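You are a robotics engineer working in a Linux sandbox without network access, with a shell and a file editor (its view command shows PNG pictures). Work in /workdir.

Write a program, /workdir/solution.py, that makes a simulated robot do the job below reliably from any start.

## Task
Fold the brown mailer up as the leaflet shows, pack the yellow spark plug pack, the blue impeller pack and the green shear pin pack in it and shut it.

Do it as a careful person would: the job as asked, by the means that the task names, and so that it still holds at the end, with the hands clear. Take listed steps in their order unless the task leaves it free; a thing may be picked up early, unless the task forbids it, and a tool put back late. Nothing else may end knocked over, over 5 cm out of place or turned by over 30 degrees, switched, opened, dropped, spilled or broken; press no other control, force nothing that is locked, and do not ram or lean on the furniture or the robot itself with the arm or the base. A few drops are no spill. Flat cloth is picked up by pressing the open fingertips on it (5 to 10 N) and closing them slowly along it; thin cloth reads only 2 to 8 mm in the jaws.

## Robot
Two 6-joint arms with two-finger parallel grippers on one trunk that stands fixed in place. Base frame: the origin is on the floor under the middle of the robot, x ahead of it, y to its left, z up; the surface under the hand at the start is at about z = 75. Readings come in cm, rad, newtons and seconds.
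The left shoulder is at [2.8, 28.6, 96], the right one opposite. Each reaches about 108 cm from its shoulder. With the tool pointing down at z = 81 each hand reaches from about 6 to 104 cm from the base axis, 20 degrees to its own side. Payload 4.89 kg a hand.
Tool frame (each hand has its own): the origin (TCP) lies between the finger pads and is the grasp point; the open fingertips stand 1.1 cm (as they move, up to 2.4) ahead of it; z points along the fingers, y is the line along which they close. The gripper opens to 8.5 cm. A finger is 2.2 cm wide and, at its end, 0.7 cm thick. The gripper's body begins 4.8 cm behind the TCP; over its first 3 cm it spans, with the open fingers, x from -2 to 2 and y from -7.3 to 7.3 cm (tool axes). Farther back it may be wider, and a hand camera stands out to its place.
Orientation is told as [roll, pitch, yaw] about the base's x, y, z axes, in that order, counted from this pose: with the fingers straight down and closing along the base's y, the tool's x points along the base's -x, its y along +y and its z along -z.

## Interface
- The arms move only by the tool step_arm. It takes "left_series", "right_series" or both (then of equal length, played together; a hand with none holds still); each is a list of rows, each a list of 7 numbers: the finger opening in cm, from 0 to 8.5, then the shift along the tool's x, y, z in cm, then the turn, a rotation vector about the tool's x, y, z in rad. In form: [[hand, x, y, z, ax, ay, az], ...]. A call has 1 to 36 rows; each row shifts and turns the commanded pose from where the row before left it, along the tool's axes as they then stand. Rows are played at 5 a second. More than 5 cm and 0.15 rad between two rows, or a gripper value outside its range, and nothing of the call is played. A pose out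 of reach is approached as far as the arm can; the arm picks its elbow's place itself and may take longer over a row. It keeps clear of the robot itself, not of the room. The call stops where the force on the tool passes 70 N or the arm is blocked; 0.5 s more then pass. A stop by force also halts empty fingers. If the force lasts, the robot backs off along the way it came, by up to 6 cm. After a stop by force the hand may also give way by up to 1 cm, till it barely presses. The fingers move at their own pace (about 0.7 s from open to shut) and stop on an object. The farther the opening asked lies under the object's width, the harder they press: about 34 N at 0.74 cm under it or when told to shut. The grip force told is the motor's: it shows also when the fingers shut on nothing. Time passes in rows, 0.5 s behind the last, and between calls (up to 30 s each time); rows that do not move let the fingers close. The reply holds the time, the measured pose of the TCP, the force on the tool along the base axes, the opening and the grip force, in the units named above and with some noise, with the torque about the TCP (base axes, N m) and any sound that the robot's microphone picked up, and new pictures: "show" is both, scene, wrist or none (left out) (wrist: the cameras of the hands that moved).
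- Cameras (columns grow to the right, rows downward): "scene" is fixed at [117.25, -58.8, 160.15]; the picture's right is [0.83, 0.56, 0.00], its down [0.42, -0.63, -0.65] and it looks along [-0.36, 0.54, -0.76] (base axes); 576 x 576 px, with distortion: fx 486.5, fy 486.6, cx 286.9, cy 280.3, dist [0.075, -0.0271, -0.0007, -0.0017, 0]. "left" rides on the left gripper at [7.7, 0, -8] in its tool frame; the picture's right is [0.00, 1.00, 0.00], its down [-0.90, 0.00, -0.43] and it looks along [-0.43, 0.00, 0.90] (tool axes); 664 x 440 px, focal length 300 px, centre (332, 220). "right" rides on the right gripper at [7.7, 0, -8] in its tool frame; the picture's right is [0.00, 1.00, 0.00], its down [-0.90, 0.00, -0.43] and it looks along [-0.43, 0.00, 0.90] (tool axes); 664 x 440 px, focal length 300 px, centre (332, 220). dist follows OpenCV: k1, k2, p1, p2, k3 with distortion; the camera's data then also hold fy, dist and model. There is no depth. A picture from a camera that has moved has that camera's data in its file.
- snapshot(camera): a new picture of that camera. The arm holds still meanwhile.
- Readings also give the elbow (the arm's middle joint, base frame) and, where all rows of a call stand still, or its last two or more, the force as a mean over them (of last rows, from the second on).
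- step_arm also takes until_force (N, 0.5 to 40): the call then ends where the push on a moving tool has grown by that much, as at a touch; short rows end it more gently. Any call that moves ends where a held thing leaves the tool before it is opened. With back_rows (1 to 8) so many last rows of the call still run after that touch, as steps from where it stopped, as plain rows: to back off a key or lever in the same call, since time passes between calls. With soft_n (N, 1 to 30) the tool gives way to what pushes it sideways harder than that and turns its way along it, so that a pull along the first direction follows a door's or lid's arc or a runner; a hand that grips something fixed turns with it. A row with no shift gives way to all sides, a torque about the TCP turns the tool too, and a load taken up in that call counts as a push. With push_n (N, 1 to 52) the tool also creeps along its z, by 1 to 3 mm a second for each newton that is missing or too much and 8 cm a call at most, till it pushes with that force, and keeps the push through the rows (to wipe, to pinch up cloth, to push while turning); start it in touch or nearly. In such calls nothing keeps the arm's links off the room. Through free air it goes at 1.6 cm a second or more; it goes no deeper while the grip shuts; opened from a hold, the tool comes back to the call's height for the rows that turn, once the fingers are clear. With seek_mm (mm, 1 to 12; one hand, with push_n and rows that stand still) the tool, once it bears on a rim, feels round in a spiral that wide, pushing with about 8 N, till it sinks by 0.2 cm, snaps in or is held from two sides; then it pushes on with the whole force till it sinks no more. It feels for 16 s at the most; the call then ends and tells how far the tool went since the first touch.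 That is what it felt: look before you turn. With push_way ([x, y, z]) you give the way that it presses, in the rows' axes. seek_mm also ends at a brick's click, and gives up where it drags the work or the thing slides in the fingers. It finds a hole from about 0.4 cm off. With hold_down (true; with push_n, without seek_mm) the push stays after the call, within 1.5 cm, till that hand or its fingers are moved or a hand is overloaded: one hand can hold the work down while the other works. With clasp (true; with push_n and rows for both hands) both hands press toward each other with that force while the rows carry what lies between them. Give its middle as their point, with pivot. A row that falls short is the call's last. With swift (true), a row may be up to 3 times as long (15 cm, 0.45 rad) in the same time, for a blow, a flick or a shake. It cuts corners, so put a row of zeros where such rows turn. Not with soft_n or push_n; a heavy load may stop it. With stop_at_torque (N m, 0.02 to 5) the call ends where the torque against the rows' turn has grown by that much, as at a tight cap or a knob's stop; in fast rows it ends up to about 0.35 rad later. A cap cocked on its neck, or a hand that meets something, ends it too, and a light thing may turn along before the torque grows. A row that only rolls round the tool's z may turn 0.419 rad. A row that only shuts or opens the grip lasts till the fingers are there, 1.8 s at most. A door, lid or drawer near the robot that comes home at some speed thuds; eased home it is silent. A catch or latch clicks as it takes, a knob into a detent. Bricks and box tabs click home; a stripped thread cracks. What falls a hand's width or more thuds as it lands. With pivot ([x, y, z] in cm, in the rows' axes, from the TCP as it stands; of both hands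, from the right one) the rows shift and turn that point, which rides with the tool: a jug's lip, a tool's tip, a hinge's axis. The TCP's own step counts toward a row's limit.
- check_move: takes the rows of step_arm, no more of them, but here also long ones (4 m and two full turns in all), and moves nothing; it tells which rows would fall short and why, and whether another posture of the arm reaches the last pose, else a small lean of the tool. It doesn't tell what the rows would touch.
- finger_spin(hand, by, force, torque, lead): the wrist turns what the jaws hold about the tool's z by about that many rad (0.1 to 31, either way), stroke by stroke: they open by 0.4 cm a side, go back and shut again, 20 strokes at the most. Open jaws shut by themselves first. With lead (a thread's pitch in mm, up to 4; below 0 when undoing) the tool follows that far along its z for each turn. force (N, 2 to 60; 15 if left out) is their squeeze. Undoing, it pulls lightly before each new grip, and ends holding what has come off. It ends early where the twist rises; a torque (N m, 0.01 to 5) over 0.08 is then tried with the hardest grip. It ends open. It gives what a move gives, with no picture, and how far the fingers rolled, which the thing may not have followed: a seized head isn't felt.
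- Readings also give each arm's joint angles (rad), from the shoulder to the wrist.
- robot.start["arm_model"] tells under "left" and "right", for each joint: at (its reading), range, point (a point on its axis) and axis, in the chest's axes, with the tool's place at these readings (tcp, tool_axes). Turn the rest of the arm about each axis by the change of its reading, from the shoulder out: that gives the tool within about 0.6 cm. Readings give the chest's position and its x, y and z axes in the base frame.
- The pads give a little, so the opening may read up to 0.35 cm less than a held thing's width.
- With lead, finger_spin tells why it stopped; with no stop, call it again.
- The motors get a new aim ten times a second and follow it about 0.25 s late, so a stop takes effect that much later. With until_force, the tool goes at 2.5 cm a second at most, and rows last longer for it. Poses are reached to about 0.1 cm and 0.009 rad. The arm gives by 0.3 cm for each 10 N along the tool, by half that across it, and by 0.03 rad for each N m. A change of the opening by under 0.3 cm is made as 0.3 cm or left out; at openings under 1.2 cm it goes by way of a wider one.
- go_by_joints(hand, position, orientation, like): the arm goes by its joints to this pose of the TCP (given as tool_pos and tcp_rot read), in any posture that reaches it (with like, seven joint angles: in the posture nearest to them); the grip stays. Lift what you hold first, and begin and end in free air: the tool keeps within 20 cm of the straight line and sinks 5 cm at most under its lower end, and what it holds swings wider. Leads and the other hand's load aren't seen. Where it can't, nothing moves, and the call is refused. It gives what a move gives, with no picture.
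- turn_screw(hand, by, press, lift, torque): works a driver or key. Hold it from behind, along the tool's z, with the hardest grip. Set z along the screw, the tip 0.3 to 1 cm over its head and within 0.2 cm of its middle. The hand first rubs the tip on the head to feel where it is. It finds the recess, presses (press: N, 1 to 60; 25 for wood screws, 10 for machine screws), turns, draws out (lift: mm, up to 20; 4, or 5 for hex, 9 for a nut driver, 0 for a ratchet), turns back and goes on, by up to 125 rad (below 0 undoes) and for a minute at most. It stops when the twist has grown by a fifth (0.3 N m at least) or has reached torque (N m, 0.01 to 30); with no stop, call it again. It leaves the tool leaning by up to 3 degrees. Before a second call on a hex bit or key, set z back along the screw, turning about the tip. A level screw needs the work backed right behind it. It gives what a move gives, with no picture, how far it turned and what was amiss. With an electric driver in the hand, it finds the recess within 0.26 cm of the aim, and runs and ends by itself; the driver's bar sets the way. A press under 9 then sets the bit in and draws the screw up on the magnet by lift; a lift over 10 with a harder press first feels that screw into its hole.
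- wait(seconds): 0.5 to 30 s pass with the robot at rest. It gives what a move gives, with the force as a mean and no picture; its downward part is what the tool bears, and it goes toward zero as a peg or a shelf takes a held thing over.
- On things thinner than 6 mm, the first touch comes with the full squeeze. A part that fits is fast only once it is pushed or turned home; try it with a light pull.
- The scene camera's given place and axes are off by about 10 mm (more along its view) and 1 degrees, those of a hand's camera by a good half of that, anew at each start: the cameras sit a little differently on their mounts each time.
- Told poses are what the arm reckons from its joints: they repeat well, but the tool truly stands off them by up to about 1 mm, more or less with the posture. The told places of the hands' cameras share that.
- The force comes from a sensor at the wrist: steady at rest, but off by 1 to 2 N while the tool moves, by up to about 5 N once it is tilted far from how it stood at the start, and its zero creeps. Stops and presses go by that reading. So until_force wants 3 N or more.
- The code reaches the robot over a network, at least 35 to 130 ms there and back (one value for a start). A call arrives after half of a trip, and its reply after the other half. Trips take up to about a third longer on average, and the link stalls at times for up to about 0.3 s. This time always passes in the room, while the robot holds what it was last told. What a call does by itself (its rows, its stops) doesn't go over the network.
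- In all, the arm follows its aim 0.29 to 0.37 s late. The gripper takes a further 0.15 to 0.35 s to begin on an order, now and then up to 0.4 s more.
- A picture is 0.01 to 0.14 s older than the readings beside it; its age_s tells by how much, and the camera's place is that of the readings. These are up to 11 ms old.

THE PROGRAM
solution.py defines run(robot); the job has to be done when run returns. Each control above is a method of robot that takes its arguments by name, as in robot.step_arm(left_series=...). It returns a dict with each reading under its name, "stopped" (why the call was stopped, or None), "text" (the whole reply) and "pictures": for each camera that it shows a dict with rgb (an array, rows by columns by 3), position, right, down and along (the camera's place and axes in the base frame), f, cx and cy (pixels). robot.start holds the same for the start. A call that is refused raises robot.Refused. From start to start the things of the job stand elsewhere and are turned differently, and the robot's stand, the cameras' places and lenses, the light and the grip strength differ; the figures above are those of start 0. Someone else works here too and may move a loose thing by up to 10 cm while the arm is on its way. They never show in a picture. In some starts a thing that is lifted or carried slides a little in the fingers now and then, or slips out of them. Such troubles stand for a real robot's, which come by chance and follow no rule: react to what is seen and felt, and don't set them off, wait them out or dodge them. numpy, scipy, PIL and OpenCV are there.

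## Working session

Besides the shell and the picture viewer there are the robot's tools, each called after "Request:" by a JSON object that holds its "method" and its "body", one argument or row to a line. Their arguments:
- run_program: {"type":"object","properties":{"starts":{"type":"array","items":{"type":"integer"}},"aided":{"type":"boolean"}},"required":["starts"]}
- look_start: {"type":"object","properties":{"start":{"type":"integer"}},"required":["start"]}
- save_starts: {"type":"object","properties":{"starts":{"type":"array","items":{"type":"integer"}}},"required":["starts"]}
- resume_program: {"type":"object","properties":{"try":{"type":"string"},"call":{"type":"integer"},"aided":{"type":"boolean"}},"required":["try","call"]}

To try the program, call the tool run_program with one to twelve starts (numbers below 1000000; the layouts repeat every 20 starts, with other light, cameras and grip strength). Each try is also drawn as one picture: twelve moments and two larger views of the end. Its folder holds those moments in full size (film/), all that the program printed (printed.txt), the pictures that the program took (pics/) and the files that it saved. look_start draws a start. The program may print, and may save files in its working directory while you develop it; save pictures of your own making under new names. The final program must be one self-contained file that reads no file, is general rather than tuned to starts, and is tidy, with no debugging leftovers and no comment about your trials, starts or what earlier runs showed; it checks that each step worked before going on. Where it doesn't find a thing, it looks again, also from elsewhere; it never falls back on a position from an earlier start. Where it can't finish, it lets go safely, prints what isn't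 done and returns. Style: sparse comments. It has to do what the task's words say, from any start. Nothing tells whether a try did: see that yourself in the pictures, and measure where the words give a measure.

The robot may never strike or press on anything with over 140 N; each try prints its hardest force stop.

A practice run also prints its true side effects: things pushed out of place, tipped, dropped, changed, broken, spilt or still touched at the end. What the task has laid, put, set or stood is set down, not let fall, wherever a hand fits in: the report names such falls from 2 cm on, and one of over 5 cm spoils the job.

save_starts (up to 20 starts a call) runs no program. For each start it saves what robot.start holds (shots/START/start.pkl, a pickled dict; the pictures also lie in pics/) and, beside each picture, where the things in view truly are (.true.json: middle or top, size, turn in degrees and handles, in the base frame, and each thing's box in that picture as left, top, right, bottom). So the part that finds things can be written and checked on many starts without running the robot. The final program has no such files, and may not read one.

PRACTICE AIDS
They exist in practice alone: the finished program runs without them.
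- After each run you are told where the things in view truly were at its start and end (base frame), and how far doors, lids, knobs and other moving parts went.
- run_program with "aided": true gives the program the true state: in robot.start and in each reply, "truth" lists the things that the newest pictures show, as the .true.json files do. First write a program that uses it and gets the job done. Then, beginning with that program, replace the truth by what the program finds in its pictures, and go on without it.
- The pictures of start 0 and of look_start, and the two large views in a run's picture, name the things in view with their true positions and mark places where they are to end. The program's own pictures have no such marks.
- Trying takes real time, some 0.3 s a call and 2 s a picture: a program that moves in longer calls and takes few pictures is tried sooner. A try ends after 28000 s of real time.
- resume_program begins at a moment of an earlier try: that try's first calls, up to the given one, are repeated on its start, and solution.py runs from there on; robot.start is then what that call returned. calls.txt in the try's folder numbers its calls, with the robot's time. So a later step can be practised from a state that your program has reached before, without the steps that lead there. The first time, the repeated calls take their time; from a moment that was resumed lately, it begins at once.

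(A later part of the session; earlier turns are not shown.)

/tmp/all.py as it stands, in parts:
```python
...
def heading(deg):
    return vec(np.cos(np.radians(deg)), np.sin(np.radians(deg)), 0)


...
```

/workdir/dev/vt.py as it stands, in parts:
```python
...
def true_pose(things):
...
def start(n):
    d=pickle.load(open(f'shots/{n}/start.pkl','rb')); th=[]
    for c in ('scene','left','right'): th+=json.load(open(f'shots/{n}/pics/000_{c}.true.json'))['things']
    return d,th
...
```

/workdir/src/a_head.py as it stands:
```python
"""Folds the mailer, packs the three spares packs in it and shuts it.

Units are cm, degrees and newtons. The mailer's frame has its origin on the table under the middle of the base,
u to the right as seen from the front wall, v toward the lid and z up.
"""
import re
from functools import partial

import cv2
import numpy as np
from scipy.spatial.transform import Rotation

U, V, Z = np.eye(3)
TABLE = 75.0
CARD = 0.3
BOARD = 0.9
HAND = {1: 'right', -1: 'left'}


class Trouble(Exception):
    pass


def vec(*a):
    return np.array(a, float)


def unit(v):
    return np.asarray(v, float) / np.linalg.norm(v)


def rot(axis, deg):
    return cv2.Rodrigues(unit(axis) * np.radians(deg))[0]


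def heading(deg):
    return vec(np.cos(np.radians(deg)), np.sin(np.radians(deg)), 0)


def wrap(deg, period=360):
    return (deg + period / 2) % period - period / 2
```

```bash
cd /workdir && (python3 dev/mock.py 1 2 4 5 6 7 8 9 10 > /tmp/m1.txt 2>&1 &  python3 dev/mock.py 11 12 13 14 15 16 17 18 19 0 > /tmp/m2.txt 2>&1; wait); cat /tmp/m1.txt /tmp/m2.txt | sed 's/np.float64//g' | cut -c1-190
```

```text
1 start [(53.2), (9.5), (-121.5)]
   !! front_wall:679 left err 0.00 margin 0.11 dq 0.37 q [ 0.01  0.36  2.75  3.57  1.31 -0.48] p [41.29 22.09 80.1 ]
   !! front_wall:682 left err 0.00 margin 0.36 dq 0.34 q [ 0.09 -0.04  2.5   2.81  1.4  -0.43] p [45.06 20.95 89.18]
   TROUBLE packing the blue impeller pack the blue impeller pack does not lie in the mailer ['pack:961', 'require:454']
   !! tuck_flap:1014 right err 0.00 margin 0.96 dq 0.40 q [-0.16  0.57  1.91  1.31  0.25 -1.5 ] p [ 56.88 -12.68  89.62]
2 start [(46.3), (17.7), (-73.7)]
   TROUBLE packing the blue impeller pack the blue impeller pack is not in the fingers ['pack:931', 'require:454']
   !! tuck_flap:1014 right err 0.00 margin 0.95 dq 0.40 q [-0.16  0.57  1.91  1.31  0.24 -1.5 ] p [ 56.86 -12.67  89.62]
4 start [(47.2), (10.4), (-116.8)]
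   !! front_wall:679 left err 0.00 margin 0.03 dq 0.37 q [ 0.07  0.04  2.83  3.28  1.41 -0.36] p [35.44 22.5  82.65]
   !! front_wall:682 left err 0.00 margin 0.22 dq 0.38 q [ 0.13 -0.22  2.64  2.8   1.44 -0.32] p [38.17 21.21 89.18]
   TROUBLE packing the blue impeller pack the blue impeller pack does not lie in the mailer ['pack:961', 'require:454']
   !! tuck_flap:1014 right err 0.00 margin 0.96 dq 0.40 q [-0.16  0.57  1.91  1.31  0.24 -1.5 ] p [ 56.88 -12.68  89.62]
5 start [(53.8), (8.4), (-66.5)]
   TROUBLE packing the blue impeller pack the blue impeller pack does not lie in the mailer ['pack:961', 'require:454']
   !! tuck_flap:1014 right err 0.00 margin 0.96 dq 0.40 q [-0.16  0.57  1.91  1.31  0.25 -1.5 ] p [ 56.88 -12.68  89.62]
6 start [(57.8), (31.9), (-63.9)]
   TROUBLE packing the blue impeller pack the blue impeller pack does not lie in the mailer ['pack:961', 'require:454']
   !! tuck_flap:1014 right err 0.00 margin 1.15 dq 0.49 q [-0.12  0.8   1.45  1.15  0.22 -1.44] p [ 70.9  -12.69  89.62]
   !! shut:1042 left err 0.00 margin 0.21 dq 0.39 q [-0.16  1.23  0.25  0.94  0.99 -1.89] p [86.48 27.69 91.5 ]
   !! shut:1044 right err 3.08 margin 0.12 dq 0.37 q [ 0.37  1.14  0.15  1.07  1.47 -1.21] p [75.86  2.31 97.3 ]
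   !! shut:1046 right err 0.00 margin -1.47 dq 0.05 q [ 0.55  2.15 -1.44  1.24  1.87 -1.1 ] p [72.22  5.96 87.53]
   !! shut:1049 right err 0.00 margin -1.23 dq 0.07 q [ 0.49  1.96 -1.2   0.92  1.65 -1.08] p [70.96  5.96 85.95]
   !! shut:1050>lift_off:583 right err 0.00 margin -1.17 dq 0.06 q [ 0.49  1.91 -1.14  0.85  1.61 -1.09] p [70.31  5.96 86.75]
   !! shut:1051>lift_off:583 left err 0.18 margin 0.12 dq 0.17 q [-0.    1.38  0.16  0.99  0.82 -1.79] p [86.71 12.2  84.96]
   !! shut:1052 right err 0.00 margin -1.16 dq 0.09 q [ 0.45  1.8  -1.12  0.74  1.56 -0.99] p [69.76  3.86 93.2 ]
   !! shut:1055>look:548 right err 0.00 margin -1.67 dq 0.00 q [-0.04  2.05 -1.63  0.39  1.05 -0.05] p [ 70.03 -19.25  91.1 ]
   !! withdraw:651 right err 0.00 margin -1.66 dq 0.03 q [-0.05  2.02 -1.63  0.37  1.05 -0.06] p [ 70.03 -19.92  92.25]
   !! withdraw:653 right err 0.00 margin -1.56 dq 0.13 q [-0.05  1.87 -1.52  0.33  1.18 -0.05] p [ 70.53 -22.45  97.88]
7 start [(47.7), (26.1), (-92.3)]
   !! front_wall:679 left err 0.00 margin -0.03 dq 0.25 q [-0.28 -0.53  2.9   2.7   1.46 -0.3 ] p [32.78 33.03 85.21]
   !! front_wall:682 left err 0.00 margin -1.18 dq 0.00 q [-2.27 -0.3   4.04  3.38  1.19 -2.38] p [44.73 30.72 79.88]
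   !! front_wall:684>look:548 left err 0.00 margin -1.42 dq 0.00 q [-2.51 -0.07  4.29  4.21  1.57 -2.55] p [36.07 36.57 95.42]
   !! back_wall:725>grip:589 left err 0.00 margin -1.42 dq 0.16 q [-2.54 -0.07  4.28  4.18  1.58 -2.71] p [36.57 37.12 95.07]
   !! back_wall:725>grip:591>look:548 left err 0.00 margin -1.58 dq 0.00 q [-3.03 -0.31  4.41  4.08  1.92 -4.64] p [42.05 43.12 91.13]
   !! back_wall:725>grip:592 left err 0.00 margin -1.52 dq 0.09 q [-2.94 -0.31  4.38  4.02  1.92 -4.54] p [41.93 40.05 89.79]
   !! back_wall:725>grip:593>clasp:600 left err 0.00 margin -1.46 dq 0.04 q [-2.75 -0.34  4.32  3.86  1.9  -4.34] p [41.69 33.46 85.83]
   !! back_wall:725>grip:593>clasp:601>set_gap:418 left err 0.00 margin -1.42 dq 0.00 q [-2.7  -0.44  4.29  3.71  1.89 -4.29] p [41.73 31.62 80.63]
   !! back_wall:726>slide:618 left err 0.00 margin -1.47 dq 0.05 q [-2.69 -0.46  4.33  3.73  1.89 -4.27] p [43.18 30.25 80.63]
   !! back_wall:729>tilt:626 left err 0.00 margin -1.55 dq 0.05 q [-2.68 -0.49  4.41  3.73  1.93 -4.22] p [45.85 27.63 81.37]
   !! back_wall:732>lower:634 left err 0.00 margin -1.55 dq 0.05 q [-2.71 -0.48  4.41  3.73  1.98 -4.24] p [45.85 27.98 82.12]
   !! back_wall:733>release:606>set_gap:418 left err 0.00 margin -1.56 dq 0.00 q [-2.64 -0.51  4.42  3.74  1.88 -4.19] p [45.85 27.27 80.63]
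   !! back_wall:733>release:607 left err 0.00 margin -1.57 dq 0.08 q [-2.67 -0.45  4.44  3.82  1.88 -4.22] p [45.85 28.47 83.92]
   !! back_wall:736>press:574 left err 0.00 margin -1.62 dq 0.12 q [-2.71 -0.41  4.48  3.92  1.9  -4.13] p [46.24 29.46 87.11]
   !! back_wall:736>press:577 left err 0.00 margin -1.67 dq 0.01 q [-2.78 -0.66  4.53  3.67  2.06 -2.72] p [50.45 27.21 77.22]
   !! back_wall:736>press:578 left err 0.00 margin -1.67 dq 0.00 q [-2.78 -0.67  4.53  3.66  2.06 -2.72] p [50.4  27.21 76.78]
   !! back_wall:739>lift_off:583 left err 0.00 margin -1.68 dq 0.07 q [-2.81 -0.62  4.54  3.73  2.06 -2.77] p [50.4  28.88 79.67]
   !! back_wall:740 left err 0.00 margin -1.72 dq 0.15 q [-2.9  -0.54  4.58  3.91  2.07 -3.  ] p [50.54 33.02 85.66]
   !! back_wall:742>look:548 left err 0.00 margin -1.82 dq 0.00 q [-3.07 -0.56  4.68  4.09  2.01 -4.63] p [52.   41.96 88.  ]
   !! back_wall:744>press:574 left err 0.00 margin -1.80 dq 0.06 q [-3.07 -0.6   4.66  4.03  2.01 -4.63] p [52.   41.98 85.  ]
   !! back_wall:744>press:577 left err 0.00 margin -1.76 dq 0.01 q [-3.07 -0.73  4.62  3.86  2.01 -4.63] p [51.96 41.98 76.64]
   !! back_wall:744>press:578 left err 0.00 margin -1.76 dq 0.00 q [-3.07 -0.74  4.62  3.84  2.01 -4.63] p [51.88 41.98 75.98]
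   !! back_wall:745>look:548 left err 0.00 margin -1.76 dq 0.00 q [-3.07 -0.74  4.62  3.84  2.01 -4.63] p [51.88 41.98 75.98]
   !! back_wall:759>lift_off:583 left err 0.00 margin -1.78 dq 0.08 q [-3.1  -0.7   4.64  3.92  2.01 -4.67] p [51.88 43.39 79.  ]
   !! ears:764>grip:589 left err 0.00 margin -1.75 dq 0.09 q [-3.09 -0.53  4.61  4.06  1.98 -4.66] p [49.82 43.74 87.07]
   !! ears:764>grip:591>look:548 left err 0.00 margin -1.63 dq 0.00 q [-2.93 -0.35  4.49  4.06  1.91 -4.48] p [45.7  38.81 91.13]
   !! ears:764>grip:592 left err 0.00 margin -1.61 dq 0.08 q [-2.85 -0.36  4.47  4.01  1.9  -4.4 ] p [45.7  35.74 89.79]
   !! ears:764>grip:593>clasp:600 left err 0.00 margin -1.58 dq 0.03 q [-2.69 -0.41  4.45  3.87  1.88 -4.23] p [45.73 29.15 85.83]
   !! ears:764>grip:593>clasp:601>set_gap:418 left err 0.00 margin -1.56 dq 0.00 q [-2.64 -0.51  4.42  3.74  1.88 -4.19] p [45.85 27.31 80.63]
   !! ears:765>slide:618 left err 0.00 margin -1.56 dq 0.00 q [-2.64 -0.51  4.42  3.74  1.88 -4.19] p [45.85 27.31 80.63]
   !! ears:764>grip:595>release:606>set_gap:418 left err 0.00 margin -1.56 dq 0.00 q [-2.64 -0.51  4.42  3.74  1.88 -4.19] p [45.85 27.31 80.63]
   !! ears:764>grip:595>release:607 left err 0.00 margin -1.57 dq 0.08 q [-2.67 -0.45  4.44  3.82  1.88 -4.22] p [45.85 28.51 83.92]
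   !! ears:764>grip:596 left err 0.00 margin -1.61 dq 0.07 q [-2.75 -0.41  4.47  3.94  1.93 -4.18] p [45.86 30.87 87.5 ]
   !! ears:766>look:548 left err 0.00 margin -1.69 dq 0.00 q [-3.27 -0.55  4.56  4.13  2.35 -3.33] p [46.   43.74 90.71]
   !! ears:769>ear:781 left err 0.00 margin -1.66 dq 0.08 q [-3.29 -0.6   4.52  4.11  2.38 -3.41] p [44.57 43.55 88.63]
   !! ears:769>ear:784 left err 0.00 margin -1.76 dq 0.00 q [-3.02 -0.86  4.62  3.79  2.53 -3.18] p [49.55 30.26 78.09]
   !! ears:771 left err 0.00 margin -1.81 dq 0.14 q [-3.28 -0.79  4.67  3.98  2.48 -3.32] p [51.74 42.7  83.18]
   !! ears:772>look:548 left err 0.00 margin -1.87 dq 0.00 q [-2.78 -0.45  4.73  4.28  1.57 -4.35] p [51.99 39.02 93.42]
   !! side_wall:795 left err 0.00 margin -1.89 dq 0.06 q [-2.83 -0.48  4.75  4.3   1.63 -4.29] p [51.99 39.85 92.91]
   !! side_wall:796>look:548 left err 0.00 margin -1.95 dq 0.00 q [-3.38 -0.78  4.81  4.26  2.33 -3.47] p [51.99 49.75 86.71]
   !! side_wall:803 left err 0.00 margin -1.94 dq 0.05 q [-3.37 -0.81  4.8   4.21  2.33 -3.46] p [51.98 49.42 84.38]
   !! side_wall:806 left err 0.00 margin -1.85 dq 0.01 q [-3.26 -0.82  4.71  4.01  2.35 -3.3 ] p [51.98 43.72 80.28]
   !! side_wall:808>lock:845 left err 0.00 margin -1.79 dq 0.01 q [-2.59 -0.68  4.66  4.01  1.52 -2.59] p [51.98 30.94 78.99]
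   !! side_wall:808>lock:852 left err 0.00 margin -1.77 dq 0.01 q [-2.64 -0.66  4.64  3.97  1.57 -2.64] p [51.98 32.04 78.85]
   !! side_wall:811>set_gap:418 left err 0.00 margin -1.77 dq 0.00 q [-2.64 -0.68  4.63  3.95  1.57 -2.64] p [51.98 32.04 77.95]
   !! side_wall:812 left err 0.00 margin -1.79 dq 0.08 q [-2.64 -0.62  4.65  4.04  1.57 -2.64] p [51.98 32.04 81.95]
   !! side_wall:820>look:548 left err 0.00 margin -1.81 dq 0.00 q [-2.7  -0.41  4.67  4.26  1.57 -2.7 ] p [49.98 36.03 93.42]
   !! side_wall:793>grip:589 left err 0.00 margin -1.78 dq 0.14 q [-2.71 -0.39  4.64  4.22  1.58 -2.84] p [49.62 36.26 93.23]
   !! side_wall:793>grip:591>look:548 left err 0.00 margin -1.63 dq 0.00 q [-2.93 -0.35  4.49  4.06  1.91 -4.49] p [45.68 38.81 91.13]
   !! side_wall:793>grip:592 left err 0.00 margin -1.61 dq 0.08 q [-2.85 -0.36  4.47  4.01  1.9  -4.4 ] p [45.67 35.74 89.79]
   !! side_wall:793>grip:593>clasp:600 left err 0.00 margin -1.58 dq 0.03 q [-2.68 -0.41  4.44  3.87  1.88 -4.23] p [45.67 29.13 85.83]
   !! side_wall:793>grip:593>clasp:601>set_gap:418 left err 0.00 margin -1.56 dq 0.00 q [-2.64 -0.5   4.42  3.74  1.88 -4.19] p [45.78 27.29 80.63]
   !! side_wall:794>slide:618 left err 0.00 margin -1.56 dq 0.00 q [-2.64 -0.5   4.42  3.74  1.88 -4.19] p [45.78 27.29 80.63]
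   !! side_wall:802>tilt:626 left err 0.00 margin -1.54 dq 0.10 q [-2.71 -0.5   4.4   3.7   1.97 -4.24] p [45.78 27.87 81.08]
   !! side_wall:805>lower:634 left err 0.00 margin -1.54 dq 0.10 q [-2.71 -0.5   4.4   3.7   1.97 -4.24] p [45.78 27.87 81.08]
   !! make_ready:883>slide:618 left err 0.00 margin -1.60 dq 0.05 q [-2.63 -0.53  4.46  3.76  1.87 -4.17] p [47.04 25.9  80.63]
   !! make_ready:884>release:606>set_gap:418 left err 0.00 margin -1.99 dq 0.00 q [-2.55 -0.74  4.85  3.91  1.86 -4.09] p [55.86 16.26 80.63]
   !! make_ready:884>release:607 left err 0.00 margin -1.99 dq 0.06 q [-2.57 -0.69  4.86  3.97  1.86 -4.11] p [55.86 17.46 83.92]
   !! make_ready:885 left err 0.00 margin -2.00 dq 0.12 q [-2.6  -0.62  4.86  4.05  1.84 -4.01] p [56.04 20.19 88.06]
   !! make_ready:886>look:548 left err 0.00 margin -2.15 dq 0.00 q [-2.79 -0.56  5.01  4.45  1.57 -2.79] p [58.   37.   97.42]
   TROUBLE packing the yellow spark plug pack the yellow spark plug pack does not lie still ['pack:926', 'approach:914']
   !! wings:973 left err 0.00 margin -2.15 dq 0.12 q [-2.77 -0.56  5.01  4.45  1.57 -2.9 ] p [58.   36.33 97.58]
   !! wings:974>look:548 left err 0.00 margin -2.23 dq 0.00 q [-2.64 -0.59  5.1   4.51  1.57 -4.21] p [58.02 28.97 99.26]
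   !! wings:985>both:982 left err 0.00 margin -2.41 dq 0.18 q [-2.64 -0.69  5.27  4.59  1.57 -4.21] p [61.47 27.05 99.7 ]
   !! wings:986>both:982 left err 0.00 margin -2.69 dq 0.00 q [-2.64 -0.96  5.56  4.6   1.57 -4.21] p [68.35 23.19 91.56]
   !! wings:989>both:982 left err 0.00 margin -2.69 dq 0.00 q [-2.64 -0.96  5.56  4.6   1.57 -4.21] p [68.35 23.19 91.56]
   !! wings:992>both:982 left err 0.00 margin -1.55 dq 0.22 q [-2.25 -0.44  4.41  3.35  0.95 -2.45] p [58.79 20.18 85.92]
   !! wings:993>both:982 left err 0.00 margin -1.55 dq 0.00 q [-2.25 -0.44  4.41  3.35  0.95 -2.45] p [58.79 20.18 85.92]
   !! wings:994>both:982 left err 0.00 margin -1.51 dq 0.05 q [-2.21 -0.39  4.37  3.4   0.93 -2.41] p [56.92 20.17 87.59]
   !! wings:995 left err 0.00 margin -1.41 dq 0.07 q [-2.23 -0.28  4.28  3.39  0.94 -2.44] p [55.05 24.17 89.25]
   !! wings:997>look:548 left err 0.00 margin -2.17 dq 0.00 q [-2.71 -0.58  5.03  4.45  1.57 -4.28] p [58.   32.98 97.43]
   !! tuck_flap:1014 right err 0.00 margin 0.92 dq 0.69 q [-0.06  0.57  1.95  1.59  0.16 -1.27] p [56.88 -7.71 89.6 ]
   !! tuck_flap:1016>look:548 left err 0.00 margin -2.17 dq 0.00 q [-2.71 -0.58  5.03  4.45  1.57 -4.28] p [58.   32.98 97.43]
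   !! shut:1042 left err 0.00 margin -2.29 dq 0.13 q [-2.79 -0.67  5.15  4.5   1.7  -4.36] p [60.41 32.92 96.44]
   !! shut:1051>lift_off:583 left err 9.38 margin -3.70 dq 0.05 q [-2.82 -1.82  6.56  5.54  2.45 -4.5 ] p [71.44 14.9  82.89]
   !! shut:1052 left err 5.09 margin -3.70 dq 0.16 q [-2.9  -1.82  6.56  5.54  2.43 -4.43] p [72.33 20.98 87.41]
   !! shut:1055>look:548 left err 0.00 margin -4.88 dq 0.00 q [-3.   -1.98  7.75  5.68  2.09 -2.97] p [55.95 36.15 91.1 ]
   !! withdraw:651 left err 0.00 margin -4.87 dq 0.02 q [-3.01 -1.96  7.73  5.69  2.09 -2.99] p [55.95 36.81 92.25]
   !! withdraw:653 left err 0.00 margin -4.76 dq 0.13 q [-3.01 -1.81  7.62  5.76  1.96 -2.99] p [56.45 39.34 97.88]
8 start [(52.8), (30.9), (-103.3)]
   !! front_wall:679 left err 0.00 margin -0.04 dq 0.30 q [-0.64 -0.15  2.9   3.04  1.24 -0.83] p [38.54 39.83 82.65]
   !! front_wall:682 left err 0.00 margin 0.03 dq 0.24 q [-0.51 -0.03  2.83  3.21  1.23 -0.67] p [42.55 37.68 84.43]
   TROUBLE packing the blue impeller pack the blue impeller pack is not in the fingers ['pack:931', 'require:454']
   !! wings:992>both:982 left err 0.00 margin 0.47 dq 0.32 q [0.12 0.52 2.39 3.76 1.66 0.08] p [58.78 24.2  85.93]
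   !! tuck_flap:1009 right err 0.00 margin 1.12 dq 0.34 q [-0.02  0.62  1.74  0.78  0.02 -0.7 ] p [58.55 -5.43 93.03]
   !! tuck_flap:1014 right err 0.00 margin 0.86 dq 1.24 q [ 0.02  0.61  2.01  2.12  0.11 -0.83] p [56.86 -3.68 89.62]
   !! shut:1044 right err 0.00 margin 0.32 dq 0.36 q [ 0.57  1.05  0.36  1.12  1.39 -1.03] p [62.61 14.96 97.38]
9 start [(45.9), (22.9), (-76.7)]
   TROUBLE packing the blue impeller pack the blue impeller pack does not lie in the mailer ['pack:961', 'require:454']
   !! tuck_flap:1014 right err 0.00 margin 1.06 dq 0.51 q [-0.11  0.63  1.8   1.35  0.2  -1.41] p [ 60.9  -10.69  89.62]
10 start [(51.6), (18.6), (-93.4)]
   !! front_wall:679 left err 0.00 margin 0.05 dq 0.38 q [0.15 0.08 2.82 3.33 1.61 0.08] p [35.99 24.94 82.65]
   !! front_wall:682 left err 0.00 margin 0.21 dq 0.39 q [ 0.13 -0.21  2.65  2.83  1.6   0.06] p [39.   24.84 89.18]
   TROUBLE packing the blue impeller pack the blue impeller pack does not lie in the mailer ['pack:961', 'require:454']
   !! tuck_flap:1014 right err 0.00 margin 0.96 dq 0.40 q [-0.16  0.57  1.91  1.31  0.25 -1.51] p [ 56.9  -12.69  89.62]
11 start [(50.6), (16.4), (-108.1)]
   !! front_wall:679 left err 0.00 margin 0.02 dq 0.38 q [-0.05  0.03  2.85  3.29  1.42 -0.34] p [37.1  26.53 82.65]
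   !! front_wall:682 left err 0.00 margin 0.21 dq 0.39 q [ 0.   -0.24  2.66  2.8   1.45 -0.29] p [40.   25.68 89.18]
   TROUBLE packing the blue impeller pack the blue impeller pack does not lie in the mailer ['pack:961', 'require:454']
   !! tuck_flap:1014 right err 0.00 margin 0.96 dq 0.40 q [-0.16  0.57  1.91  1.31  0.25 -1.51] p [ 56.9  -12.69  89.62]
< truncated lines 131-193 >
...all:732>lower:634 left err 0.00 margin -4.42 dq 0.05 q [ 0.35  2.38 -2.03  0.51  1.15 -7.47] p [50.85  0.98 82.12]
   !! back_wall:733>release:606>set_gap:418 left err 0.00 margin -4.38 dq 0.00 q [ 0.4   2.37 -1.98  0.52  1.25 -7.43] p [50.85  0.27 80.63]
   !! back_wall:733>release:607 left err 0.00 margin -4.40 dq 0.09 q [ 0.38  2.29 -1.99  0.44  1.25 -7.45] p [50.85  1.47 83.92]
   !! back_wall:736>press:574 left err 0.00 margin -4.30 dq 0.12 q [ 0.35  2.21 -1.97  0.36  1.23 -7.35] p [51.24  2.46 87.11]
   !! back_wall:736>press:577 left err 0.00 margin -2.88 dq 0.01 q [ 0.31  2.47 -1.94  0.7   1.07 -5.93] p [55.46  0.21 77.22]
   !! back_wall:736>press:578 left err 0.00 margin -2.88 dq 0.00 q [ 0.31  2.48 -1.94  0.71  1.07 -5.93] p [55.41  0.21 76.78]
   !! back_wall:738 right err 0.00 margin -1.29 dq 0.04 q [-0.06  2.21 -1.26  0.87  0.61 -0.1 ] p [ 82.6  -13.05  78.47]
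   !! back_wall:739>lift_off:583 left err 0.00 margin -2.91 dq 0.10 q [ 0.28  2.43 -1.97  0.62  1.07 -5.97] p [55.4   1.88 79.67]
   !! back_wall:740 left err 0.00 margin -3.13 dq 0.15 q [ 0.2   2.29 -1.99  0.41  1.06 -6.18] p [55.54  6.02 85.66]
   !! back_wall:742>look:548 left err 0.00 margin -4.73 dq 0.00 q [ 0.07  2.2  -2.    0.22  1.14 -7.78] p [57.   14.96 88.  ]
   !! back_wall:744>press:574 left err 0.00 margin -4.73 dq 0.08 q [ 0.07  2.27 -2.03  0.28  1.14 -7.78] p [57.   14.98 85.  ]
   !! back_wall:744>press:577 left err 0.00 margin -4.73 dq 0.01 q [ 0.07  2.48 -2.06  0.45  1.14 -7.78] p [56.96 14.98 76.64]
   !! back_wall:744>press:578 left err 0.00 margin -4.73 dq 0.00 q [ 0.07  2.5  -2.07  0.46  1.14 -7.78] p [56.88 14.98 75.98]
   !! back_wall:745>look:548 left err 0.00 margin -4.73 dq 0.00 q [ 0.07  2.5  -2.07  0.46  1.14 -7.78] p [56.88 14.98 75.98]
   !! back_wall:750 right err 0.00 margin -1.33 dq 0.09 q [-0.06  2.15 -1.29  0.71  0.62 -0.1 ] p [ 80.98 -13.19  83.28]
   !! back_wall:754 right err 0.00 margin -2.13 dq 0.02 q [-0.12  2.54 -2.09  0.27  0.62 -0.21] p [ 58.12 -15.16  80.81]
   !! back_wall:757>look:548 right err 0.00 margin -2.02 dq 0.00 q [-0.49  2.04 -1.99 -0.53  0.76 -0.75] p [ 55.02 -32.96  96.39]
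   !! back_wall:759>lift_off:583 left err 0.00 margin -4.76 dq 0.09 q [ 0.04  2.43 -2.07  0.37  1.13 -7.81] p [56.88 16.39 79.  ]
   !! ears:764>grip:589 left err 0.00 margin -4.75 dq 0.07 q [ 0.05  2.22 -2.08  0.16  1.16 -7.8 ] p [54.82 16.74 87.07]
   !! ears:764>grip:591>look:548 left err 0.00 margin -4.60 dq 0.00 q [ 0.18  2.11 -2.07  0.11  1.23 -7.66] p [50.7  11.81 91.13]
   !! ears:764>grip:592 left err 0.00 margin -4.54 dq 0.08 q [ 0.25  2.15 -2.05  0.19  1.23 -7.59] p [50.7   8.74 89.79]
   !! ears:764>grip:593>clasp:600 left err 0.00 margin -4.41 dq 0.03 q [ 0.37  2.25 -1.99  0.39  1.25 -7.47] p [50.73  2.15 85.83]
   !! ears:764>grip:593>clasp:601>set_gap:418 left err 0.00 margin -4.38 dq 0.00 q [ 0.4   2.37 -1.98  0.52  1.25 -7.43] p [50.85  0.31 80.63]
   !! ears:765>slide:618 left err 0.00 margin -4.38 dq 0.00 q [ 0.4   2.37 -1.98  0.52  1.25 -7.43] p [50.85  0.31 80.63]
   !! ears:766>look:548 right err 0.00 margin -2.02 dq 0.00 q [-0.49  2.04 -1.99 -0.53  0.76 -0.75] p [ 55.02 -32.96  96.39]
   !! ears:769>ear:781 right err 0.00 margin -2.08 dq 0.05 q [-0.48  2.09 -2.04 -0.55  0.77 -0.76] p [ 53.62 -31.96  94.39]
   !! ears:769>ear:784 right err 0.00 margin -2.13 dq 0.00 q [-0.08  2.57 -2.1   0.17  0.65 -0.38] p [ 54.55 -13.2   78.09]
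   !! ears:771 right err 0.00 margin -2.20 dq 0.11 q [-0.33  2.44 -2.16 -0.04  0.7  -0.48] p [ 56.74 -25.65  83.18]
   !! ears:772>look:548 right err 0.00 margin -1.92 dq 0.00 q [ 0.13  1.99 -1.88  0.11  1.57 -1.44] p [ 56.99 -21.96  93.42]
   !! ears:764>grip:589 right err 0.00 margin -2.01 dq 0.12 q [ 0.08  2.02 -1.97  0.06  1.45 -1.49] p [ 54.89 -21.89  92.66]
   !! ears:764>grip:592 right err 0.00 margin -2.19 dq 0.07 q [ 0.04  2.14 -2.15 -0.    1.22 -1.53] p [ 50.69 -18.68  89.79]
   !! ears:764>grip:593>clasp:600 right err 0.00 margin -2.16 dq 0.04 q [ 0.18  2.26 -2.13  0.19  1.23 -1.38] p [ 50.72 -12.09  85.83]
   !! ears:764>grip:593>clasp:601>set_gap:418 right err 0.00 margin -2.17 dq 0.00 q [ 0.21  2.4  -2.14  0.34  1.23 -1.34] p [ 50.84 -10.25  80.63]
   !! ears:764>grip:595>release:606>set_gap:418 left err 0.00 margin -4.38 dq 0.00 q [ 0.4   2.37 -1.98  0.52  1.25 -7.43] p [50.85  0.31 80.63]
   !! ears:764>grip:595>release:607 left err 0.00 margin -4.40 dq 0.09 q [ 0.38  2.29 -1.99  0.44  1.25 -7.45] p [50.85  1.51 83.92]
   !! ears:764>grip:596 left err 0.00 margin -4.34 dq 0.08 q [ 0.32  2.21 -2.    0.31  1.2  -7.39] p [50.86  3.87 87.5 ]
   !! ears:765>slide:618 right err 0.00 margin -2.17 dq 0.00 q [ 0.21  2.4  -2.14  0.34  1.23 -1.34] p [ 50.84 -10.25  80.63]
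   !! ears:766>look:548 left err 0.00 margin -3.40 dq 0.00 q [-0.12  2.24 -2.23 -0.11  0.79 -6.45] p [51.   16.74 90.71]
   !! ears:769>ear:781 left err 0.00 margin -3.47 dq 0.08 q [-0.13  2.3  -2.27 -0.15  0.76 -6.53] p [49.56 16.55 88.63]
   !! ears:769>ear:784 left err 0.00 margin -3.28 dq 0.00 q [ 0.11  2.6  -2.03  0.53  0.61 -6.34] p [54.55  3.26 78.09]
   !! ears:771 left err 0.00 margin -3.39 dq 0.15 q [-0.13  2.51 -2.17  0.26  0.67 -6.44] p [56.74 15.71 83.18]
   !! ears:772>look:548 left err 0.00 margin -4.50 dq 0.00 q [ 0.3   1.97 -1.75  0.22  1.57 -7.55] p [56.99 12.02 93.42]
   !! side_wall:794>slide:618 right err 0.00 margin -2.17 dq 0.00 q [ 0.21  2.4  -2.14  0.34  1.23 -1.34] p [ 50.85 -10.25  80.63]
   !! side_wall:795 left err 0.00 margin -4.42 dq 0.07 q [ 0.26  1.98 -1.76  0.19  1.51 -7.48] p [56.99 12.85 92.91]
   !! side_wall:796>look:548 left err 0.00 margin -3.54 dq 0.00 q [-0.22  2.3  -2.1  -0.02  0.81 -6.59] p [56.98 22.75 86.71]
   !! side_wall:802>tilt:626 right err 0.00 margin -2.19 dq 0.05 q [ 0.18  2.4  -2.16  0.32  1.18 -1.37] p [ 50.85 -10.59  81.35]
   !! side_wall:803 left err 0.00 margin -3.53 dq 0.06 q [-0.22  2.37 -2.12  0.04  0.81 -6.59] p [56.98 22.42 84.38]
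   !! side_wall:805>lower:634 right err 0.00 margin -2.21 dq 0.05 q [ 0.15  2.39 -2.17  0.29  1.13 -1.4 ] p [ 50.85 -10.93  82.07]
   !! side_wall:806 left err 0.00 margin -3.37 dq 0.01 q [-0.1   2.5  -2.12  0.27  0.79 -6.43] p [56.98 16.72 80.28]
   !! side_wall:808>lock:845 left err 0.00 margin -2.78 dq 0.01 q [ 0.45  2.24 -1.71  0.5   1.62 -5.83] p [56.98  3.94 78.99]
   !! side_wall:808>lock:849>square_back_wall:865>release:606>set_gap:418 right err 0.00 margin -2.17 dq 0.00 q [ 0.21  2.4  -2.14  0.34  1.23 -1.34] p [ 50.85 -10.25  80.63]
   !! side_wall:808>lock:849>square_back_wall:865>release:607 right err 0.00 margin -2.17 dq 0.09 q [ 0.19  2.31 -2.13  0.24  1.23 -1.37] p [ 50.85 -11.45  83.92]
   !! side_wall:808>lock:849>square_back_wall:866 right err 0.00 margin -2.17 dq 0.14 q [ 0.17  2.23 -2.13  0.19  1.24 -1.26] p [ 51.33 -12.84  87.3 ]
   !! side_wall:808>lock:849>square_back_wall:867 right err 0.00 margin -2.09 dq 0.03 q [ 0.28  2.34 -2.06  0.55  1.65  0.27] p [ 57.98 -14.97  83.27]
   !! side_wall:808>lock:849>square_back_wall:868>set_gap:418 right err 0.00 margin -2.08 dq 0.00 q [ 0.27  2.42 -2.05  0.64  1.64  0.26] p [ 58.99 -14.97  79.66]
   !! side_wall:808>lock:849>square_back_wall:869 right err 0.00 margin -2.10 dq 0.03 q [ 0.28  2.45 -2.07  0.67  1.65  0.27] p [ 58.86 -14.97  79.52]
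   !! side_wall:808>lock:852 left err 0.00 margin -2.82 dq 0.01 q [ 0.41  2.27 -1.76  0.5   1.57 -5.87] p [56.98  5.04 78.85]
   !! side_wall:811>set_gap:418 left err 0.00 margin -2.82 dq 0.00 q [ 0.41  2.29 -1.77  0.52  1.57 -5.87] p [56.98  5.04 77.95]
   !! side_wall:812 left err 0.00 margin -2.82 dq 0.08 q [ 0.41  2.2  -1.75  0.45  1.57 -5.87] p [56.98  5.04 81.95]
   !! side_wall:815>set_gap:418 right err 0.00 margin -2.14 dq 0.00 q [ 0.29  2.51 -2.11  0.76  1.67  0.27] p [ 58.59 -14.97  78.45]
   !! side_wall:816 right err 0.00 margin -2.16 dq 0.08 q [ 0.3   2.45 -2.13  0.67  1.68  0.28] p [ 57.51 -14.97  81.25]
   !! side_wall:820>look:548 left err 0.00 margin -2.87 dq 0.00 q [ 0.36  1.97 -1.76  0.22  1.57 -5.92] p [54.98  9.03 93.42]
   !! side_wall:793>grip:589 left err 0.00 margin -3.00 dq 0.14 q [ 0.36  1.99 -1.8   0.22  1.56 -6.06] p [54.62  9.26 93.23]
   !! side_wall:793>grip:591>look:548 left err 0.00 margin -4.61 dq 0.00 q [ 0.18  2.11 -2.07  0.11  1.23 -7.66] p [50.68 11.81 91.13]
   !! side_wall:793>grip:592 left err 0.00 margin -4.54 dq 0.08 q [ 0.25  2.15 -2.05  0.19  1.23 -7.59] p [50.67  8.73 89.79]
   !! side_wall:793>grip:593>clasp:600 left err 0.00 margin -4.41 dq 0.03 q [ 0.37  2.25 -1.99  0.39  1.25 -7.47] p [50.66  2.12 85.83]
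   !! side_wall:793>grip:593>clasp:601>set_gap:418 left err 0.00 margin -4.38 dq 0.00 q [ 0.4   2.37 -1.98  0.52  1.25 -7.43] p [50.78  0.28 80.63]
   !! side_wall:794>slide:618 left err 0.00 margin -4.38 dq 0.00 q [ 0.4   2.37 -1.98  0.52  1.25 -7.43] p [50.78  0.28 80.63]
   !! side_wall:795 right err 0.00 margin -2.15 dq 0.07 q [-0.39  2.22 -2.11 -0.26  0.86 -0.53] p [ 54.96 -30.7   88.71]
   !! side_wall:796>look:548 right err 0.00 margin -2.10 dq 0.00 q [-0.42  2.26 -2.06 -0.19  0.87 -0.56] p [ 56.93 -32.71  86.71]
   !! side_wall:802>tilt:626 left err 0.00 margin -4.41 dq 0.10 q [ 0.35  2.4  -2.03  0.53  1.15 -7.47] p [50.78  0.87 81.08]
   !! side_wall:803 right err 0.00 margin -2.12 dq 0.06 q [-0.41  2.32 -2.08 -0.14  0.86 -0.55] p [ 56.92 -32.38  84.38]
   !! side_wall:805>lower:634 left err 0.00 margin -4.41 dq 0.10 q [ 0.35  2.4  -2.03  0.53  1.15 -7.47] p [50.78  0.87 81.08]
   !! side_wall:806 right err 0.00 margin -2.16 dq 0.01 q [-0.3   2.46 -2.13  0.04  0.83 -0.41] p [ 56.92 -26.68  80.28]
   !! side_wall:808>lock:845 right err 0.00 margin -1.93 dq 0.01 q [ 0.3   2.31 -1.89  0.4   1.63  0.3 ] p [ 56.92 -13.9   78.99]
   !! side_wall:808>lock:852 right err 0.00 margin -1.97 dq 0.01 q [ 0.25  2.33 -1.93  0.4   1.57  0.25] p [ 56.92 -15.    78.85]
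   !! side_wall:811>set_gap:418 right err 0.00 margin -1.97 dq 0.00 q [ 0.25  2.33 -1.93  0.4   1.57  0.25] p [ 56.92 -15.    78.55]
   !! side_wall:812 right err 0.00 margin -1.94 dq 0.09 q [ 0.25  2.24 -1.91  0.33  1.57  0.25] p [ 56.92 -15.    82.55]
   !! side_wall:820>look:548 right err 0.00 margin -1.94 dq 0.00 q [ 0.19  1.99 -1.9   0.09  1.57  0.19] p [ 54.92 -18.99  93.42]
   !! make_ready:882 right err 0.00 margin -1.97 dq 0.06 q [ 0.13  1.97 -1.93  0.04  1.57  0.13] p [ 54.42 -21.99  94.42]
   !! make_ready:883>slide:618 left err 0.00 margin -4.38 dq 0.05 q [ 0.4   2.35 -1.93  0.56  1.25 -7.43] p [52.47 -0.39 80.63]
   !! make_ready:884>release:606>set_gap:418 left err 0.00 margin -4.38 dq 0.00 q [ 0.4   2.31 -1.82  0.63  1.25 -7.43] p [55.86 -1.73 80.63]
   !! make_ready:884>release:607 left err 0.00 margin -4.40 dq 0.08 q [ 0.38  2.24 -1.83  0.55  1.25 -7.45] p [55.86 -0.54 83.92]
   !! make_ready:885 right err 0.00 margin -1.97 dq 0.06 q [-0.07  1.89 -1.94 -0.04  1.57 -0.07] p [ 55.46 -31.99  97.42]
   !! make_ready:885 left err 0.00 margin -4.30 dq 0.12 q [ 0.35  2.16 -1.84  0.45  1.27 -7.35] p [56.04  2.19 88.06]
   !! make_ready:886>look:548 right err 0.00 margin -1.91 dq 0.00 q [-0.09  1.9  -1.88  0.02  1.57 -0.09] p [ 58.   -33.    97.42]
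   !! make_ready:886>look:548 left err 0.00 margin -3.05 dq 0.00 q [ 0.18  1.89 -1.76  0.12  1.57 -6.1 ] p [58.   19.   97.42]
   !! pack:926>approach:908 right err 0.00 margin -1.91 dq 0.00 q [-0.09  1.9  -1.88  0.02  1.57 -0.09] p [ 58.   -33.    97.42]
   !! pack:927 right err 26.71 margin -0.33 dq 0.00 q [ 0.49  1.47 -0.29  1.13  1.73  2.09] p [91.04 14.44 82.29]
   !! pack:928 right err 27.16 margin -0.33 dq 0.00 q [ 0.49  1.47 -0.29  1.13  1.73  2.09] p [91.04 14.44 81.79]
   !! pack:931>set_gap:418 right err 29.94 margin -0.33 dq 0.00 q [ 0.49  1.47 -0.29  1.13  1.73  2.09] p [91.04 14.44 78.79]
   !! pack:939 right err 28.09 margin -0.33 dq 0.00 q [ 0.49  1.47 -0.29  1.13  1.73  2.09] p [91.04 14.44 80.79]
   !! pack:944>look:548 right err 0.00 margin -1.78 dq 0.00 q [ 0.44  2.15 -1.74  0.58  1.65  0.43] p [60.1 -4.  86.7]
   !! pack:946 right err 0.00 margin -1.76 dq 0.02 q [ 0.43  2.15 -1.72  0.6   1.65  0.42] p [61.06 -4.   86.45]
   !! pack:947 right err 0.00 margin -1.76 dq 0.01 q [ 0.43  2.25 -1.73  0.7   1.65  0.42] p [62.02 -4.01 81.11]
   !! pack:950>set_gap:418 right err 0.00 margin -1.77 dq 0.00 q [ 0.43  2.32 -1.74  0.76  1.65  0.42] p [62.02 -4.01 77.7 ]
   !! pack:954 right err 0.00 margin -1.77 dq 0.03 q [ 0.43  2.29 -1.73  0.73  1.65  0.42] p [62.02 -4.01 79.2 ]
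   !! pack:956 right err 0.00 margin -1.77 dq 0.08 q [ 0.42  2.23 -1.74  0.67  1.65  0.41] p [61.9  -4.71 82.38]
   !! pack:957>look:548 right err 0.00 margin -1.78 dq 0.00 q [ 0.39  2.07 -1.75  0.5   1.64  0.38] p [60.65 -7.01 90.87]
   !! pack:960 right err 0.00 margin -1.85 dq 0.07 q [ 0.34  2.09 -1.81  0.45  1.63  0.33] p [ 60.32 -10.34  90.87]
   TROUBLE packing the blue impeller pack the blue impeller pack does not lie in the mailer ['pack:961', 'require:454']
   !! wings:973 left err 0.00 margin -3.17 dq 0.12 q [ 0.19  1.88 -1.75  0.13  1.57 -6.22] p [58.   18.33 97.58]
   !! wings:974>look:548 left err 0.00 margin -4.48 dq 0.00 q [ 0.31  1.83 -1.63  0.21  1.57 -7.54] p [58.03 10.99 99.26]
   !! wings:985>both:982 left err 0.00 margin -4.47 dq 0.13 q [ 0.33  1.8  -1.49  0.3   1.57 -7.53] p [61.48  9.06 99.7 ]
   !! wings:986>both:982 left err 0.00 margin -4.45 dq 0.00 q [ 0.35  1.89 -1.33  0.56  1.57 -7.5 ] p [68.36  5.2  91.56]
   !! wings:989>both:982 left err 0.00 margin -4.45 dq 0.00 q [ 0.35  1.89 -1.33  0.56  1.57 -7.5 ] p [68.36  5.2  91.56]
   !! wings:992>both:982 left err 0.00 margin -2.80 dq 0.24 q [ 0.6   2.53 -2.01  1.27  2.   -5.86] p [58.81  2.19 85.94]
   !! wings:993>both:982 left err 0.00 margin -2.80 dq 0.00 q [ 0.6   2.53 -2.01  1.27  2.   -5.86] p [58.81  2.19 85.94]
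   !! wings:994>both:982 left err 0.00 margin -2.79 dq 0.07 q [ 0.62  2.51 -2.05  1.2   2.02 -5.84] p [56.94  2.19 87.6 ]
   !! wings:995 left err 0.00 margin -2.82 dq 0.09 q [ 0.57  2.51 -2.17  1.1   1.99 -5.88] p [55.07  6.19 89.26]
   !! wings:997>look:548 left err 0.00 margin -4.55 dq 0.00 q [ 0.25  1.88 -1.71  0.17  1.57 -7.6 ] p [58.01 14.99 97.43]
   !! tuck_flap:1016>look:548 left err 0.00 margin -4.55 dq 0.00 q [ 0.25  1.88 -1.71  0.17  1.57 -7.6 ] p [58.01 14.99 97.43]
   !! shut:1042 left err 0.00 margin -4.61 dq 0.12 q [ 0.19  1.89 -1.65  0.2   1.45 -7.67] p [60.42 14.94 96.44]
   !! shut:1051>lift_off:583 left err 0.00 margin -4.77 dq 0.05 q [ 0.2   2.02 -1.1   0.55  0.73 -7.82] p [71.45 -3.09 82.89]
   !! shut:1052 left err 0.00 margin -4.70 dq 0.16 q [ 0.12  1.98 -1.18  0.43  0.75 -7.75] p [72.34  2.99 87.41]
   !! shut:1055>look:548 left err 0.00 margin -3.27 dq 0.00 q [-0.03  2.14 -2.04  0.07  1.05 -6.32] p [55.97 18.16 91.1 ]
   !! withdraw:651 left err 0.00 margin -3.28 dq 0.03 q [-0.05  2.1  -2.03  0.05  1.05 -6.34] p [55.97 18.83 92.25]
   !! withdraw:653 left err 0.00 margin -3.27 dq 0.13 q [-0.04  1.93 -1.92 -0.01  1.18 -6.33] p [56.46 21.36 97.88]
```

```bash
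cd /workdir && grep -h -i -E "check|short|posture" runs/0{39,43}*/printed.txt | cut -c1-330 | head -14; cat dev/e23.py; python3 - <<'E'
import sys; sys.path.insert(0,'dev'); exec(open('dev/vt.py').read())
for n in range(20):
    d,th=start(n); s=true_pose(th); b=[t for t in th if 'board' in t['name'] or 'tray' in t['name']]; pk=[t['centre'][:2] for t in th if t['name'].startswith('blue')][:1]
    print(n,np.array([s['x'],s['y'],s['yaw']]),'front',np.array([s['x'],s['y']])+14*heading(s['yaw']-90)[:2],pk,[(t['centre'][:2],t['yaw']) for t in b[:1]])
E
```

```text
  flap -1 right hand would fall short: row 2, 3, 4, 5 (row 2: joint 6 at its end (1 is at the shoulder); short by 0.7 cm and 0.192 rad; another posture of the arm reaches the last pose)
wings 52 20 left hand would fall short: row 7, 8 (row 7: the arm would meet the robot's body; short by 5.7 cm and 0.0 rad; no clear posture reaches the last pose from here; it does with the tool turned by [-0.105, 0.157, -0.175] rad about the base axes)
wings 52 36 left hand would fall short: row 5, 6, 7, 8 (row 5: the arm would meet the robot's body; short by 0.3 cm and 0.035 rad; no clear posture reaches the last pose from here; it does with the tool turned by [-0.209, 0.332, -0.349] rad about the base axes) right hand
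  flap -1 right hand would fall short: row 2, 3, 4, 5 (row 2: joint 6 at its end (1 is at the shoulder); short by 0.6 cm and 0.175 rad; another posture of the arm reaches the last pose)
wings 58 20 left hand would fall short: row 8 (row 8: the arm would meet the robot's body; short by 3.2 cm and 0.0 rad; another posture of the arm reaches the last pose)
wings 58 36 left hand would fall short: row 7, 8 (row 7: the arm would meet the other arm; short by 4.0 cm and 0.0 rad; another posture of the arm reaches the last pose) right hand would fall short: row 7 (row 7: the arm would meet the other arm; short by 2.1 cm and 0.0 r
  flap -1 right hand would fall short: row 2, 3, 4, 5 (row 2: joint 6 at its end (1 is at the shoulder); short by 0.5 cm and 0.157 rad; another posture of the arm reaches the last pose)
wings 64 36 left hand would fall short: row 8 (row 8: the arm would meet the robot's body; short by 1.8 cm and 0.0 rad; no clear posture reaches the last pose from here; it does with the tool turned by [-0.105, 0.157, -0.175] rad about the base axes) right hand would fall
  text: ['right hand out of reach, approached as far as the arm can: row 6 (row 6: joint 3 at its end (1 is at the shoulder); short by 0.3 cm and 0.017 rad)']
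  text: ['right hand out of reach, approached as far as the arm can: row 3 (row 3: joint 3 at its end (1 is at the shoulder); short by 0.2 cm and 0.052 rad)']
  text: ['right hand out of reach, approached as far as the arm can: row 1 (row 1: joint 3 at its end (1 is at the shoulder); short by 3.3 cm and 0.0 rad)']
def run(robot):
    s = Pack(robot); s.c = vec(52.92, 18.66, 75); s.yaw = -89.9; s.B = rot(Z, s.yaw)
    for i, (e, f) in enumerate(((0, 11), (0.3, 11), (-0.3, 8), (0.1, 8), (0, 11))):
        s.c = s.c + s.B @ V * e
        s.press('left', 2, 2, ori(-90, (-30, 0)), force=(0, 5, 30), over=5)
        s.prise('right', (3, -12.42, 0), -V, vec(0, -6.15, 0), -U, 9 if i < 4 else 45, f, -90, over=5); s.tell('   ', 'left')
        s.go('right', [s.at((3, -15, 5.5), ori(-90))]); s.free('left', 4); s.look('right')
0 [ 89.52 -18.19  90.  ] front [103.52 -18.19] [[83.0, 14.3]] []
1 [  53.2     9.5  -121.46] front [41.26 16.8 ] [[50.8, -24.1]] [([49.3, -24.1], -91.0)]
2 [ 46.3   17.69 -73.74] front [32.86 13.77] [[52.5, -17.4]] [([51.0, -17.3], -91.0)]
3 [ 52.92  18.66 -89.43] front [38.92 18.52] [[51.9, -23.2]] [([53.4, -23.1], 94.0)]
4 [  47.22   10.45 -116.82] front [34.72 16.77] [[52.1, -21.8]] [([50.6, -21.7], -90.0)]
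5 [ 53.79   8.42 -66.5 ] front [40.95  2.84] [[61.4, -24.1]] [([59.9, -24.1], -91.0)]
6 [ 57.81  31.93 -63.95] front [45.23 25.78] [[56.4, -0.3]] [([57.9, -0.5], 81.0)]
7 [ 47.68  26.07 -92.29] front [33.69 26.63] [[47.3, -8.0]] [([45.8, -8.1], -86.0)]
8 [  52.8    30.86 -103.34] front [39.18 34.09] [[58.0, -8.4]] [([56.5, -8.4], -90.0)]
9 [ 45.91  22.88 -76.66] front [32.29 19.65] [[46.9, -10.5]] [([48.4, -10.6], 88.0)]
10 [ 51.58  18.55 -93.43] front [37.61 19.39] [[59.2, -22.5]] [([57.7, -22.5], -89.0)]
11 [  50.58   16.42 -108.07] front [37.27 20.76] [[52.3, -23.5]] [([53.8, -23.6], 89.0)]
12 [ 51.54  23.36 -43.78] front [41.85 13.26] [[43.2, -10.3]] [([44.7, -10.1], 95.0)]
13 [ 52.82  14.64 -62.67] front [40.38  8.21] [[64.2, -16.9]] [([62.7, -16.9], -89.0)]
14 [ 53.42  14.72 -68.84] front [40.36  9.67] [[61.3, -24.9]] [([59.9, -24.3], -112.0)]
15 [  51.5     4.58 -126.87] front [40.3  12.98] [[51.4, -29.9]] [([49.9, -29.9], -91.0)]
16 [ 53.32  10.   -65.22] front [40.61  4.13] [[58.0, -23.8]] [([56.5, -23.8], -89.0)]
17 [ 54.19   6.98 -53.13] front [42.99 -1.42] [[58.5, -22.3]] [([60.0, -22.6], 81.0)]
18 [  47.99   20.01 -105.15] front [34.47 23.67] [[51.6, -13.7]] [([50.2, -14.2], -69.0)]
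19 [ 46.5   17.92 -51.52] front [35.54  9.21] [[53.4, -16.3]] [([54.6, -17.1], 57.0)]
```

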